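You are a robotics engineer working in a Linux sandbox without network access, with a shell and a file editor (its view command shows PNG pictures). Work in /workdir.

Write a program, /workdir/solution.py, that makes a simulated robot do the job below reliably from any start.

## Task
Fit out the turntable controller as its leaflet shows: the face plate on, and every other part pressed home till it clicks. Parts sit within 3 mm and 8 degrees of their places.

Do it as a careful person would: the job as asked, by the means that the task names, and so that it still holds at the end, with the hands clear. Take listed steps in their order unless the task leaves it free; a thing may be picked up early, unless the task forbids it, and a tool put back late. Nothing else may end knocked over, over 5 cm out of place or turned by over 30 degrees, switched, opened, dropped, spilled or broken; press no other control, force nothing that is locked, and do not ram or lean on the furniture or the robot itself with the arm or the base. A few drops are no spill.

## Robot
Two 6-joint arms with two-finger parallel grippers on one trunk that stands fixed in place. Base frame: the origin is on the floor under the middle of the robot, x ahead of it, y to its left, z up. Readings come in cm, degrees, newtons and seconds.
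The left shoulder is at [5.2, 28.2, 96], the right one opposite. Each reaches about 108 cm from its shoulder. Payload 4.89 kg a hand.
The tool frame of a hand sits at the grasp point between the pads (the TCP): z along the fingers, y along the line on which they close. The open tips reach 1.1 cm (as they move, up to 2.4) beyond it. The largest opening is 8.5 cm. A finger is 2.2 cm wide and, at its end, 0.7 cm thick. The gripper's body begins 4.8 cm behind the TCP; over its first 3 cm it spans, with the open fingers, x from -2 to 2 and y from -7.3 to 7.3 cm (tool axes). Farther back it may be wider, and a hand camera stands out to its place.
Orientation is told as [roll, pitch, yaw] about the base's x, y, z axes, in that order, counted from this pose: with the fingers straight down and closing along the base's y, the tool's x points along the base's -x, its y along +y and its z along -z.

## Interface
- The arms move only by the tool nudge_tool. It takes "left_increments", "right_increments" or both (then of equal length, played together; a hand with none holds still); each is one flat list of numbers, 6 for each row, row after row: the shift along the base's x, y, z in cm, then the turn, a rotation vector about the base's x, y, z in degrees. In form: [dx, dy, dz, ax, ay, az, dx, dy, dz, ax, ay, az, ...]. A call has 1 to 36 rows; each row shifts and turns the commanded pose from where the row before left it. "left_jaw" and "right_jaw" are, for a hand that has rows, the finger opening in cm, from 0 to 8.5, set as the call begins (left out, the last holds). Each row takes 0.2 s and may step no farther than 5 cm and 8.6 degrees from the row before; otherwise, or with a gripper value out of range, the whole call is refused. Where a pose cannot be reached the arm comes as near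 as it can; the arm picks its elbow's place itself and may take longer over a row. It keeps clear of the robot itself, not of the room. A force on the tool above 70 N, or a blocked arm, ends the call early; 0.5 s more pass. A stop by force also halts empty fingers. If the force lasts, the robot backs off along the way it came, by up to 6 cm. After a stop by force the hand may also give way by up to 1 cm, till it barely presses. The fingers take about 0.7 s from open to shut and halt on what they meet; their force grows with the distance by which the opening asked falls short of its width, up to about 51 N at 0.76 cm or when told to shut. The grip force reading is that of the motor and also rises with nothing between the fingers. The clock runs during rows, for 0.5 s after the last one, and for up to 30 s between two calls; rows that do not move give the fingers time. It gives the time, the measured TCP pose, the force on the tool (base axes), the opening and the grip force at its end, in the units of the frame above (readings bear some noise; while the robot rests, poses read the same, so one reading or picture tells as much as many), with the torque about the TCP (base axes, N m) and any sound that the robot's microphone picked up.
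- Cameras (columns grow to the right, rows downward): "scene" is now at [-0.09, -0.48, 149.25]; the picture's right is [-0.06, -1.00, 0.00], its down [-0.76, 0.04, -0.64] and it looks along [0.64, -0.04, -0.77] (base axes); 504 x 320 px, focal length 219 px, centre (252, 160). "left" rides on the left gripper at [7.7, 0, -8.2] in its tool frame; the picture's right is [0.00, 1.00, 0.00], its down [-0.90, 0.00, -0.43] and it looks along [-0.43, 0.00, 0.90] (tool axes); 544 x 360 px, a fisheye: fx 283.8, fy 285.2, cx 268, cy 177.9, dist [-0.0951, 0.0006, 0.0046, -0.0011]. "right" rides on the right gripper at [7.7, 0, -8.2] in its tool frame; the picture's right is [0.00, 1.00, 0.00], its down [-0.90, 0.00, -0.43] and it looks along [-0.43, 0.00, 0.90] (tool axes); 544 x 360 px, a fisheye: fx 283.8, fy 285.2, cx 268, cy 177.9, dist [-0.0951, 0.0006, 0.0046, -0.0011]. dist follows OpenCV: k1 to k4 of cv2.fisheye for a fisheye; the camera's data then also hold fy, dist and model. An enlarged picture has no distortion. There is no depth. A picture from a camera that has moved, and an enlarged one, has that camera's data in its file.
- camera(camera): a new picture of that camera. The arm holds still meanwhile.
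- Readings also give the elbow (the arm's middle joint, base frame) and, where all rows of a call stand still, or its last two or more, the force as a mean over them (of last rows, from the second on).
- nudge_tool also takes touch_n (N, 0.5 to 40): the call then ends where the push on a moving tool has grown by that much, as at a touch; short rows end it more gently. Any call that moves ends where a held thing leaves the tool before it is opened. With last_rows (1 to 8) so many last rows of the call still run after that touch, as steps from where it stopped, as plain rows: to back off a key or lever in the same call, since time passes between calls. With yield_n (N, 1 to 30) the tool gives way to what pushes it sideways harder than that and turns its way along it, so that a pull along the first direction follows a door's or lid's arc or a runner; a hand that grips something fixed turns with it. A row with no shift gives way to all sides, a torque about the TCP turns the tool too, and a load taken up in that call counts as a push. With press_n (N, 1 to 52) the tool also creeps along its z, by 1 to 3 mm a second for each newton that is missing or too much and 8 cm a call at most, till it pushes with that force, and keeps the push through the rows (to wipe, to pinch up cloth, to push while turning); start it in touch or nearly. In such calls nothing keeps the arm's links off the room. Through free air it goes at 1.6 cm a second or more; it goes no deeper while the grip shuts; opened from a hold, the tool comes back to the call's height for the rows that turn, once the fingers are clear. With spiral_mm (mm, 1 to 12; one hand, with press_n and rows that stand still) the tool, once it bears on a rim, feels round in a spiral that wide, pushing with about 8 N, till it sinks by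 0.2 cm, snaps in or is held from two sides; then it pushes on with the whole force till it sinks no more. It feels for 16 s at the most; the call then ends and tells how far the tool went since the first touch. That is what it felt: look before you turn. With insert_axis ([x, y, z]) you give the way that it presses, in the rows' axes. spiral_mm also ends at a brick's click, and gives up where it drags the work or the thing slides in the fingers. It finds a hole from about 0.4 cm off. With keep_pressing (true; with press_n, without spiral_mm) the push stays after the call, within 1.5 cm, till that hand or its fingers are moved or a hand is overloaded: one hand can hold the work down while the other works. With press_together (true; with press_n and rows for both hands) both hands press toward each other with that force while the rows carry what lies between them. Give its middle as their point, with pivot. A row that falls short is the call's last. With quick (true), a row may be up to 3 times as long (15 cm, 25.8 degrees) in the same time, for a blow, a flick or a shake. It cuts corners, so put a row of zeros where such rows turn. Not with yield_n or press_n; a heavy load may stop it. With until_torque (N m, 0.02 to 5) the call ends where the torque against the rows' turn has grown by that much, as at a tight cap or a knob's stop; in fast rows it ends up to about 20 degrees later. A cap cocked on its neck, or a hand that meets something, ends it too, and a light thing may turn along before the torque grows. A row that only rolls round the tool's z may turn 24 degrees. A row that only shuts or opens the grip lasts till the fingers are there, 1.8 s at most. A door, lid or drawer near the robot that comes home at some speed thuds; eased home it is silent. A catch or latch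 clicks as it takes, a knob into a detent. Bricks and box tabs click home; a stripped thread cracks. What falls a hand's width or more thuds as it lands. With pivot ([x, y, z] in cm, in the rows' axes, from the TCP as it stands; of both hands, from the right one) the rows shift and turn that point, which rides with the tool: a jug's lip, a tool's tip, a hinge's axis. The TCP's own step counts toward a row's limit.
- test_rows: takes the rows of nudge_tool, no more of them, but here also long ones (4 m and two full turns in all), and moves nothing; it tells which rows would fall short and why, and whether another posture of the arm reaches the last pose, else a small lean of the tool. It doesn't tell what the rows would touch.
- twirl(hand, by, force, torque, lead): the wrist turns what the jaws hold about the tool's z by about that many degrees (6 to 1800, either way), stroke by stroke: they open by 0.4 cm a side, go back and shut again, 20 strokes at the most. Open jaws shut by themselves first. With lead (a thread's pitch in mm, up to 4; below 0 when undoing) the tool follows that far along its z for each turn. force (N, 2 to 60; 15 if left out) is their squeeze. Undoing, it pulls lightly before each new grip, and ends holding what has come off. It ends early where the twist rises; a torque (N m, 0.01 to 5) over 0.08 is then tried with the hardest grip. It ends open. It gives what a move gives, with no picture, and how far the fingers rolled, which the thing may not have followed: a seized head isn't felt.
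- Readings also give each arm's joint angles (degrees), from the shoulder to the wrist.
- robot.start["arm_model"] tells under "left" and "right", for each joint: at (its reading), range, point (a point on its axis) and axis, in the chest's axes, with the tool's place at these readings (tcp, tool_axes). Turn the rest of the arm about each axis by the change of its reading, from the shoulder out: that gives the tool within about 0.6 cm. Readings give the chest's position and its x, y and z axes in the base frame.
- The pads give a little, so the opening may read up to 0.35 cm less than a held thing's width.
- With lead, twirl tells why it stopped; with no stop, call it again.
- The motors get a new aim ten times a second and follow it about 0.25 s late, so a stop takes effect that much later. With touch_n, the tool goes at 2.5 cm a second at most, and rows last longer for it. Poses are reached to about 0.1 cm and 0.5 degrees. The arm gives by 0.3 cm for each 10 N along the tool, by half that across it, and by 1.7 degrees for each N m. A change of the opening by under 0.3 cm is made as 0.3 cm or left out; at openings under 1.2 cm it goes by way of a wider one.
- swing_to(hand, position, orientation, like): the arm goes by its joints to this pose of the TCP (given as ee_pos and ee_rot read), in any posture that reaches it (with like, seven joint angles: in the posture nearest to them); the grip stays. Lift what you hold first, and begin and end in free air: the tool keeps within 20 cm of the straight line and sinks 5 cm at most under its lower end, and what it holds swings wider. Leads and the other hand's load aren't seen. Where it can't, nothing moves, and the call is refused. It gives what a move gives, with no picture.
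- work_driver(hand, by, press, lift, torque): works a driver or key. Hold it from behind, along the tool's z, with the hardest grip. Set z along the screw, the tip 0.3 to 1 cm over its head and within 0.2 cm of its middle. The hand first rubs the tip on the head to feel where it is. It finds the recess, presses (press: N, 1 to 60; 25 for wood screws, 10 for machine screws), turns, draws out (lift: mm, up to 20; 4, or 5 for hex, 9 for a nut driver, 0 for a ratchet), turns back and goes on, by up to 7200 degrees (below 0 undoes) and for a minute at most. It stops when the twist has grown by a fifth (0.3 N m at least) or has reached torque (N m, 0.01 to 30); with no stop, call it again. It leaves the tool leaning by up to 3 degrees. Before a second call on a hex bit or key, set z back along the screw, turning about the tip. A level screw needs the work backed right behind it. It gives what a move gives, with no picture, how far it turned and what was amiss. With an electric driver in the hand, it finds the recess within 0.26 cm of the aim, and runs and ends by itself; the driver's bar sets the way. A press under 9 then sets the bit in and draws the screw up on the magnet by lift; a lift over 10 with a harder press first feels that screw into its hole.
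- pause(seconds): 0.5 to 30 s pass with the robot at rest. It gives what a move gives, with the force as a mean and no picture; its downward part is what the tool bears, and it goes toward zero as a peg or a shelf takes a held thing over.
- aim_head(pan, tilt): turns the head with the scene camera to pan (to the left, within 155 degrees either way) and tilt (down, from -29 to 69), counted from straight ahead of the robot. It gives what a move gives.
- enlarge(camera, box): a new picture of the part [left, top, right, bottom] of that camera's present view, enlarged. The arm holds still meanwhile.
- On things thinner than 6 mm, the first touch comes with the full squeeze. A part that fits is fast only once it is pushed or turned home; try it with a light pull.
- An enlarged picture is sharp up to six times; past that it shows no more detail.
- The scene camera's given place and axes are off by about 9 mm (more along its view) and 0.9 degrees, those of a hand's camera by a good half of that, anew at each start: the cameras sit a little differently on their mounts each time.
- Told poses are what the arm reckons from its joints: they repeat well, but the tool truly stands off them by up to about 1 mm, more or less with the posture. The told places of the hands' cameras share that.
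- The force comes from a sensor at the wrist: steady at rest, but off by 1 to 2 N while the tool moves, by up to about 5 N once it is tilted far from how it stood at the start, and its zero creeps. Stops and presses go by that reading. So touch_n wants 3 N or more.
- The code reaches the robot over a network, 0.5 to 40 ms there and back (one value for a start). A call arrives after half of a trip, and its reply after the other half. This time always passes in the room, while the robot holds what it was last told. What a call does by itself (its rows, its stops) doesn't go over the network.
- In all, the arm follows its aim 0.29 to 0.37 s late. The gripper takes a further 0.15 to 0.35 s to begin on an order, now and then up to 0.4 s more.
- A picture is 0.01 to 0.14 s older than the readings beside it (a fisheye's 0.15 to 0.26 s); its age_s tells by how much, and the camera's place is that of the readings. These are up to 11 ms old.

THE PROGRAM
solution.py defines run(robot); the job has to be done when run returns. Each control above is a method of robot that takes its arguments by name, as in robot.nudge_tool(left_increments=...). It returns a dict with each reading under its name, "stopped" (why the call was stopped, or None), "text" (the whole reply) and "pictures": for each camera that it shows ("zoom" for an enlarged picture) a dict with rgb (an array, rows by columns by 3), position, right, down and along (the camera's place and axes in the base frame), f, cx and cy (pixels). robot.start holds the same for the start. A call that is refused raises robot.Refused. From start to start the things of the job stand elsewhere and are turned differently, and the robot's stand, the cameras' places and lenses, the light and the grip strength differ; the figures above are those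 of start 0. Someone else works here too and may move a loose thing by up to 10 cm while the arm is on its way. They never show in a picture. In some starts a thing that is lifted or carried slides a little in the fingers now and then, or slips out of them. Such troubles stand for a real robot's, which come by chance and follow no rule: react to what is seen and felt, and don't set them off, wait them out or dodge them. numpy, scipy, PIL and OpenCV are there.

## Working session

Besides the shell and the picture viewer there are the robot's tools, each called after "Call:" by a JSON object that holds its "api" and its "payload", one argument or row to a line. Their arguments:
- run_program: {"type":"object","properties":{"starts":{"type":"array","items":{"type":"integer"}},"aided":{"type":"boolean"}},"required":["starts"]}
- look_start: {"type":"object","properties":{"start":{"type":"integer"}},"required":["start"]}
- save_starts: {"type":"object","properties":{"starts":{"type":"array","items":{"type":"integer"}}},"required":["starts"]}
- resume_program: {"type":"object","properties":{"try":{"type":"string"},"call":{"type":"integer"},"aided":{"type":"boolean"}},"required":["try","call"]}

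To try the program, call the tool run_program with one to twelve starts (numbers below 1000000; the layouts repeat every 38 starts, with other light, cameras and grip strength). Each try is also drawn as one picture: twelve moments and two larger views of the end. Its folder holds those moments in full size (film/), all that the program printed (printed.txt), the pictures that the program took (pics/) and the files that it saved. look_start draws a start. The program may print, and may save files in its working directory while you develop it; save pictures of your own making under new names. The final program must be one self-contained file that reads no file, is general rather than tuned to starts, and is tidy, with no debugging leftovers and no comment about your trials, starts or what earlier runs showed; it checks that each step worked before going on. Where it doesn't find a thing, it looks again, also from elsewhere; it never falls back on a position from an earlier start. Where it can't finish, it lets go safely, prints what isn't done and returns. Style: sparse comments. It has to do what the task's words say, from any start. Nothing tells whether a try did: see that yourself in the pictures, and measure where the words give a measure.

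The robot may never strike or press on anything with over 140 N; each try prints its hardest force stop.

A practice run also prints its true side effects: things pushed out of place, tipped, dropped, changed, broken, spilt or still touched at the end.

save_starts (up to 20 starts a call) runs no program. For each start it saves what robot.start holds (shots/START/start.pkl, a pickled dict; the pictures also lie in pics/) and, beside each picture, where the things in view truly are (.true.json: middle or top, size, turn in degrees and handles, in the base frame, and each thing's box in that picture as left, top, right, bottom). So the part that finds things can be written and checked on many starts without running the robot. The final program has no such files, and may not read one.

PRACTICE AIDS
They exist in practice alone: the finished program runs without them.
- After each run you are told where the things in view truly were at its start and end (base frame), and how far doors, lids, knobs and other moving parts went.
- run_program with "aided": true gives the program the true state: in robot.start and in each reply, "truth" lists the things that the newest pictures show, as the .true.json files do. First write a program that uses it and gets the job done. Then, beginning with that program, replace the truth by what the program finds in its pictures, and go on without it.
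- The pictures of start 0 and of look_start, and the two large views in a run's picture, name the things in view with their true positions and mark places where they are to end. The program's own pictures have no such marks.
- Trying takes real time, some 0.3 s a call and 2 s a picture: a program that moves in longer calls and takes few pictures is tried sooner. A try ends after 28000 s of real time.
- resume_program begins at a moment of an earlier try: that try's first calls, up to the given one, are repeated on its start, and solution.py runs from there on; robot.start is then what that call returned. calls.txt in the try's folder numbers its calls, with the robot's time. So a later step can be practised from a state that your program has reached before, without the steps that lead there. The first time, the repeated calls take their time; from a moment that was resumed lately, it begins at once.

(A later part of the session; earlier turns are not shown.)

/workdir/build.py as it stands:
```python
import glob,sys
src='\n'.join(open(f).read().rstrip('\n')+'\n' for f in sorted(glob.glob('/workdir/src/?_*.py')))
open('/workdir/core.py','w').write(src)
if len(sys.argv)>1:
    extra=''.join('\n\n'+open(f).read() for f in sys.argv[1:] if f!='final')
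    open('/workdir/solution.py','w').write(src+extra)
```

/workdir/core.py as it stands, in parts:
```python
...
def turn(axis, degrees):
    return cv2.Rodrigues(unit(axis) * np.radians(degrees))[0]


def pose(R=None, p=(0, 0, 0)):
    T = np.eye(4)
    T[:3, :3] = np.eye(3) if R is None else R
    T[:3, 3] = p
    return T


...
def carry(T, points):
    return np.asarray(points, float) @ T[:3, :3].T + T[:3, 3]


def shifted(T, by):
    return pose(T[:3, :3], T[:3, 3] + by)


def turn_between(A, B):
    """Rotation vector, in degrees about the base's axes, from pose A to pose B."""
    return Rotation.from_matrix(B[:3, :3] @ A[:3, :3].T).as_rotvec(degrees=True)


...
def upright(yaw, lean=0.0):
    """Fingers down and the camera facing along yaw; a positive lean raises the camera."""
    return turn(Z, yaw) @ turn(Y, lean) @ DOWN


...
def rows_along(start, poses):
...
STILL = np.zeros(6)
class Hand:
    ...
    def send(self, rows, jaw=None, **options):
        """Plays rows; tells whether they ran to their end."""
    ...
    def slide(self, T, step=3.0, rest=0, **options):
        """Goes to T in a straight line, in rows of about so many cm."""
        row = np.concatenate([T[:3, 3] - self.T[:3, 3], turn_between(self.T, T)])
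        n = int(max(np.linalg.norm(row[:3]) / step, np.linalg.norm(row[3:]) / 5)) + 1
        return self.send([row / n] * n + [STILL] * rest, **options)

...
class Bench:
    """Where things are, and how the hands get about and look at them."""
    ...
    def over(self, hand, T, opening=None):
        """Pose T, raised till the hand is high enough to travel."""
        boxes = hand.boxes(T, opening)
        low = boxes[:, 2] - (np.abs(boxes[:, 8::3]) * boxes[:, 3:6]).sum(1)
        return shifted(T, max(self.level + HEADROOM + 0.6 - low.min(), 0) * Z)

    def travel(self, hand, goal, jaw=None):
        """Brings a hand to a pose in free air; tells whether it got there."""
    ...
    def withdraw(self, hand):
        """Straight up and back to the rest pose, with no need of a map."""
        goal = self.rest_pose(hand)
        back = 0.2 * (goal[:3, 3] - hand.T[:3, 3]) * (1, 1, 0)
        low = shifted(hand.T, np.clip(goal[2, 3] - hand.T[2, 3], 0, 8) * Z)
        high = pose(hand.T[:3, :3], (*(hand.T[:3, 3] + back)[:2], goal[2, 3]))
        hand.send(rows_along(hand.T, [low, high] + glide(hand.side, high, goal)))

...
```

```bash
cd /workdir && cat > x_probe.py <<'E'
@logged
def run(robot):
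    b=Bench(robot); R,L=b.hands
    b.withdraw(R); b.withdraw(L)
    print(robot.last['text'][:900]); print([k for k in robot.last])
    def test(h,poses):
        rows=rows_along(h.T,poses); 
        r=robot.test_rows(**{h.side+'_increments':np.ravel(rows[:36]).tolist()}); return r
    def long(h,poses):
        rows=[];A=h.T
        for T in poses: rows.append(np.concatenate([T[:3,3]-A[:3,3],turn_between(A,T)])); A=T
        return robot.test_rows(**{h.side+'_increments':np.ravel(rows).tolist()})
    r=long(R,[pose(upright(0),(44,-42,100)),pose(upright(0),(44,-42,77))]); print({k:v for k,v in r.items() if k not in('truth',)})
    for yaw in(0,90,180):
      for y in(-42,-60):
        ps=[pose(upright(-15),(44,y,100)),pose(upright(yaw/2),(44,y,100)),pose(upright(yaw),(44,y,100))]+[pose(upright(yaw),(x,y,77)) for x in(44,40,36,33,30,27,24)]
        print(yaw,y,long(R,ps)['text'][:330])
    print(long(L,[pose(upright(0),(50,0,100)),pose(upright(-60),(45,-35,95)),pose(upright(-60),(36,-39,93)),pose(upright(-60),(36,-39,77))])['text'][:600])
    spot=np.array([50.,-62,74.9])
    b.board=pose(turn(Z,-88),(44.3,-40.8,74.9)); b.leaflet=pose(turn(Z,-90),(90,-46,74))
    for lean in(0,45,-45,25):
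        T=pose(upright(-90,lean)); T[:3,3]=spot+(-5,0,0)+2.0*Z-2.42*T[:3,2]
        b.travel(R,b.over(R,T),0); R.slide(T,rest=2)
        R.slide(shifted(T,-2.6*Z),0.05*1.5,touch_n=3); txt=robot.last['text']; R.send([STILL]*3)
        print(lean,'tip z',round(carry(R.T,(0,0,2.42))[2]-74.9,3),R.force,R.opening,R.stopped)
    print(txt[:700])
    R.slide(shifted(R.T,8*Z))
E
python3 build.py x_log.py x_probe.py
```

```text
(no output)
```

Call:
{"api": "run_program", "payload": {
  "starts": [34]
}}

```text
start 34: the program ran to its end; ended at 57 s after 30 calls; force stops 0; side effects: none; picture: runs/011_start34/film.png
truly, at the start (base frame, cm): controller chassis middle [46.3, -40.8, 78.0], turned -88.0 degrees; face plate middle [34.1, -22.2, 75.6], turned -88.0 degrees; orange relay middle [53.4, -22.1, 76.0], turned 7.0 degrees; fuse carrier middle [33.0, -52.9, 75.5], turned -96.0 degrees; fuse carrier middle [39.2, -68.1, 75.5], turned -149.0 degrees; short terminal plug middle [34.4, -36.2, 75.5], turned 112.0 degrees; long terminal plug middle [56.0, -28.6, 75.5], turned 49.0 degrees; timer module middle [51.1, -56.3, 75.6], turned 131.0 degrees; round capacitor middle [40.0, -18.9, 76.1], turned 15.0 degrees; fluted knob middle [31.5, -64.0, 75.7], turned -18.0 degrees; fluted knob middle [29.7, -48.2, 75.7], turned -42.0 degrees; red lamp lens middle [56.4, -68.1, 75.7], turned -63.0 degrees; purple cloth middle [70.2, -13.8, 75.6], its own corners [[71.8, -1.6, 74.1], [76.5, -14.1, 74.1], [63.2, -21.0, 74.1], [61.4, -18.3, 74.1]], 26% lying open; blue work board middle [44.3, -40.8, 74.4], turned -88.0 degrees
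truly, at the end (base frame, cm): controller chassis middle [46.3, -40.8, 78.0], turned -88.0 degrees; face plate middle [34.1, -22.2, 75.6], turned -88.0 degrees; orange relay middle [53.4, -22.1, 76.0], turned 7.0 degrees; fuse carrier middle [33.0, -52.9, 75.5], turned -96.0 degrees; fuse carrier middle [39.2, -68.1, 75.5], turned -149.0 degrees; short terminal plug middle [34.4, -36.2, 75.5], turned 112.0 degrees; long terminal plug middle [56.0, -28.6, 75.5], turned 49.0 degrees; timer module middle [51.1, -56.3, 75.6], turned 131.0 degrees; round capacitor middle [40.0, -18.9, 76.1], turned 15.0 degrees; fluted knob middle [31.5, -64.0, 75.7], turned -18.0 degrees; fluted knob middle [29.7, -48.2, 75.7], turned -42.0 degrees; red lamp lens middle [56.4, -68.1, 75.7], turned -63.0 degrees; blue work board middle [44.3, -40.8, 74.4], turned -88.0 degrees; controller leaflet middle [73.6, -57.6, 87.3], turned -93.0 degrees; cross coupler middle [59.5, -93.5, 75.3], turned -45.0 degrees; nylon spacer middle [69.0, -93.0, 75.8], turned -90.0 degrees
'pictures': {}}
0 -42 right hand would fall short: row 8, 9, 10 (row 8: the arm would meet the robot's body; short by 3.3 cm and 0.0 degrees; no clear posture reaches the last pose from here; it does with the tool turned by [-15.0, 0.0, 0.0] degrees about the base axes)
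0 -60 right hand would fall short: row 10 (row 10: the arm would meet the robot's body; short by 2.4 cm and 0.0 degrees; no clear posture reaches the last pose from here; it does with the tool turned by [-15.0, 0.0, 0.0] degrees about the base axes)
90 -42 right hand would fall short: row 8, 9, 10 (row 8: the arm would meet the robot's body; short by 3.3 cm and 0.0 degrees; no clear posture reaches the last pose from here; it does with the tool turned by [-15.0, 0.0, 0.0] degrees about the base axes)
90 -60 right hand would fall short: row 10 (row 10: the arm would meet the robot's body; short by 2.5 cm and 0.0 degrees; no clear posture reaches the last pose from here; it does with the tool turned by [0.0, -15.0, 0.0] degrees about the base axes)
180 -42 right hand would fall short: row 3, 4, 5, 6, 7, 8, 9, 10 (row 3: joint 6 at its end (1 is at the shoulder); short by 0.1 cm and 24.0 degrees; no clear posture reaches the last pose from here; it does with the tool turned by [15.0, 0.0, 0.0] degrees about the base axes)
180 -60 right hand would fall short: row 3, 4, 5, 6, 7, 8, 9, 10 (row 3: joint 6 at its end (1 is at the shoulder); short by 0.1 cm and 48.0 degrees; no clear posture reaches the last pose from here; it does with the tool turned by [15.0, 0.0, 0.0] degrees about the base axes)
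every row is in reach
0 tip z 0.0 [-0.12  0.04  0.31] 0.0 None
45 tip z 0.782 [-0.64  0.8  -0.72] 0.0 None
-45 tip z 1.943 [0.37 0.41 0.97] 0.0 None
25 tip z 0.465 [-0.28  1.01 -0.56] 0.0 None
t: 54.2
left_ee_pos: [44.62, 52.35, 114.01]
left_ee_rot: [-0.2, 0.0, 14.9]
left_wrist_force: [0.3, -0.4, 0.1]
left_ft_torque: [0.07, 0.05, -0.02]
left_opening: 8.52
left_gripper_force: 0.1
left_joint angles: [-34.7, -15.7, 0.0, 103.7, 87.9, 89.8, -19.7]
left_elbow: [-3.01, 34.91, 136.9]
right_ee_pos: [44.99, -63.11, 77.56]
right_ee_rot: [0.1, 24.9, -89.8]
right_wrist_force: [-0.3, 1.1, -0.5]
right_ft_torque: [-0.07, -0.04, -0.01]
right_opening: 0.0
right_gripper_force: 46.0
right_joint angles: [-54.3, 22.7, 0.0, 122.4, 124.5, 75.8, 32.9]
right_elbow: [16.19, -54.91, 135.18]
right joints allow a turn about the tool's z of: [140.0, -200.0]
chest position: [-0.01, 0.01, 96.0]
chest axes: [[1.0,
calls 30 t 56.6 cpu 1
```

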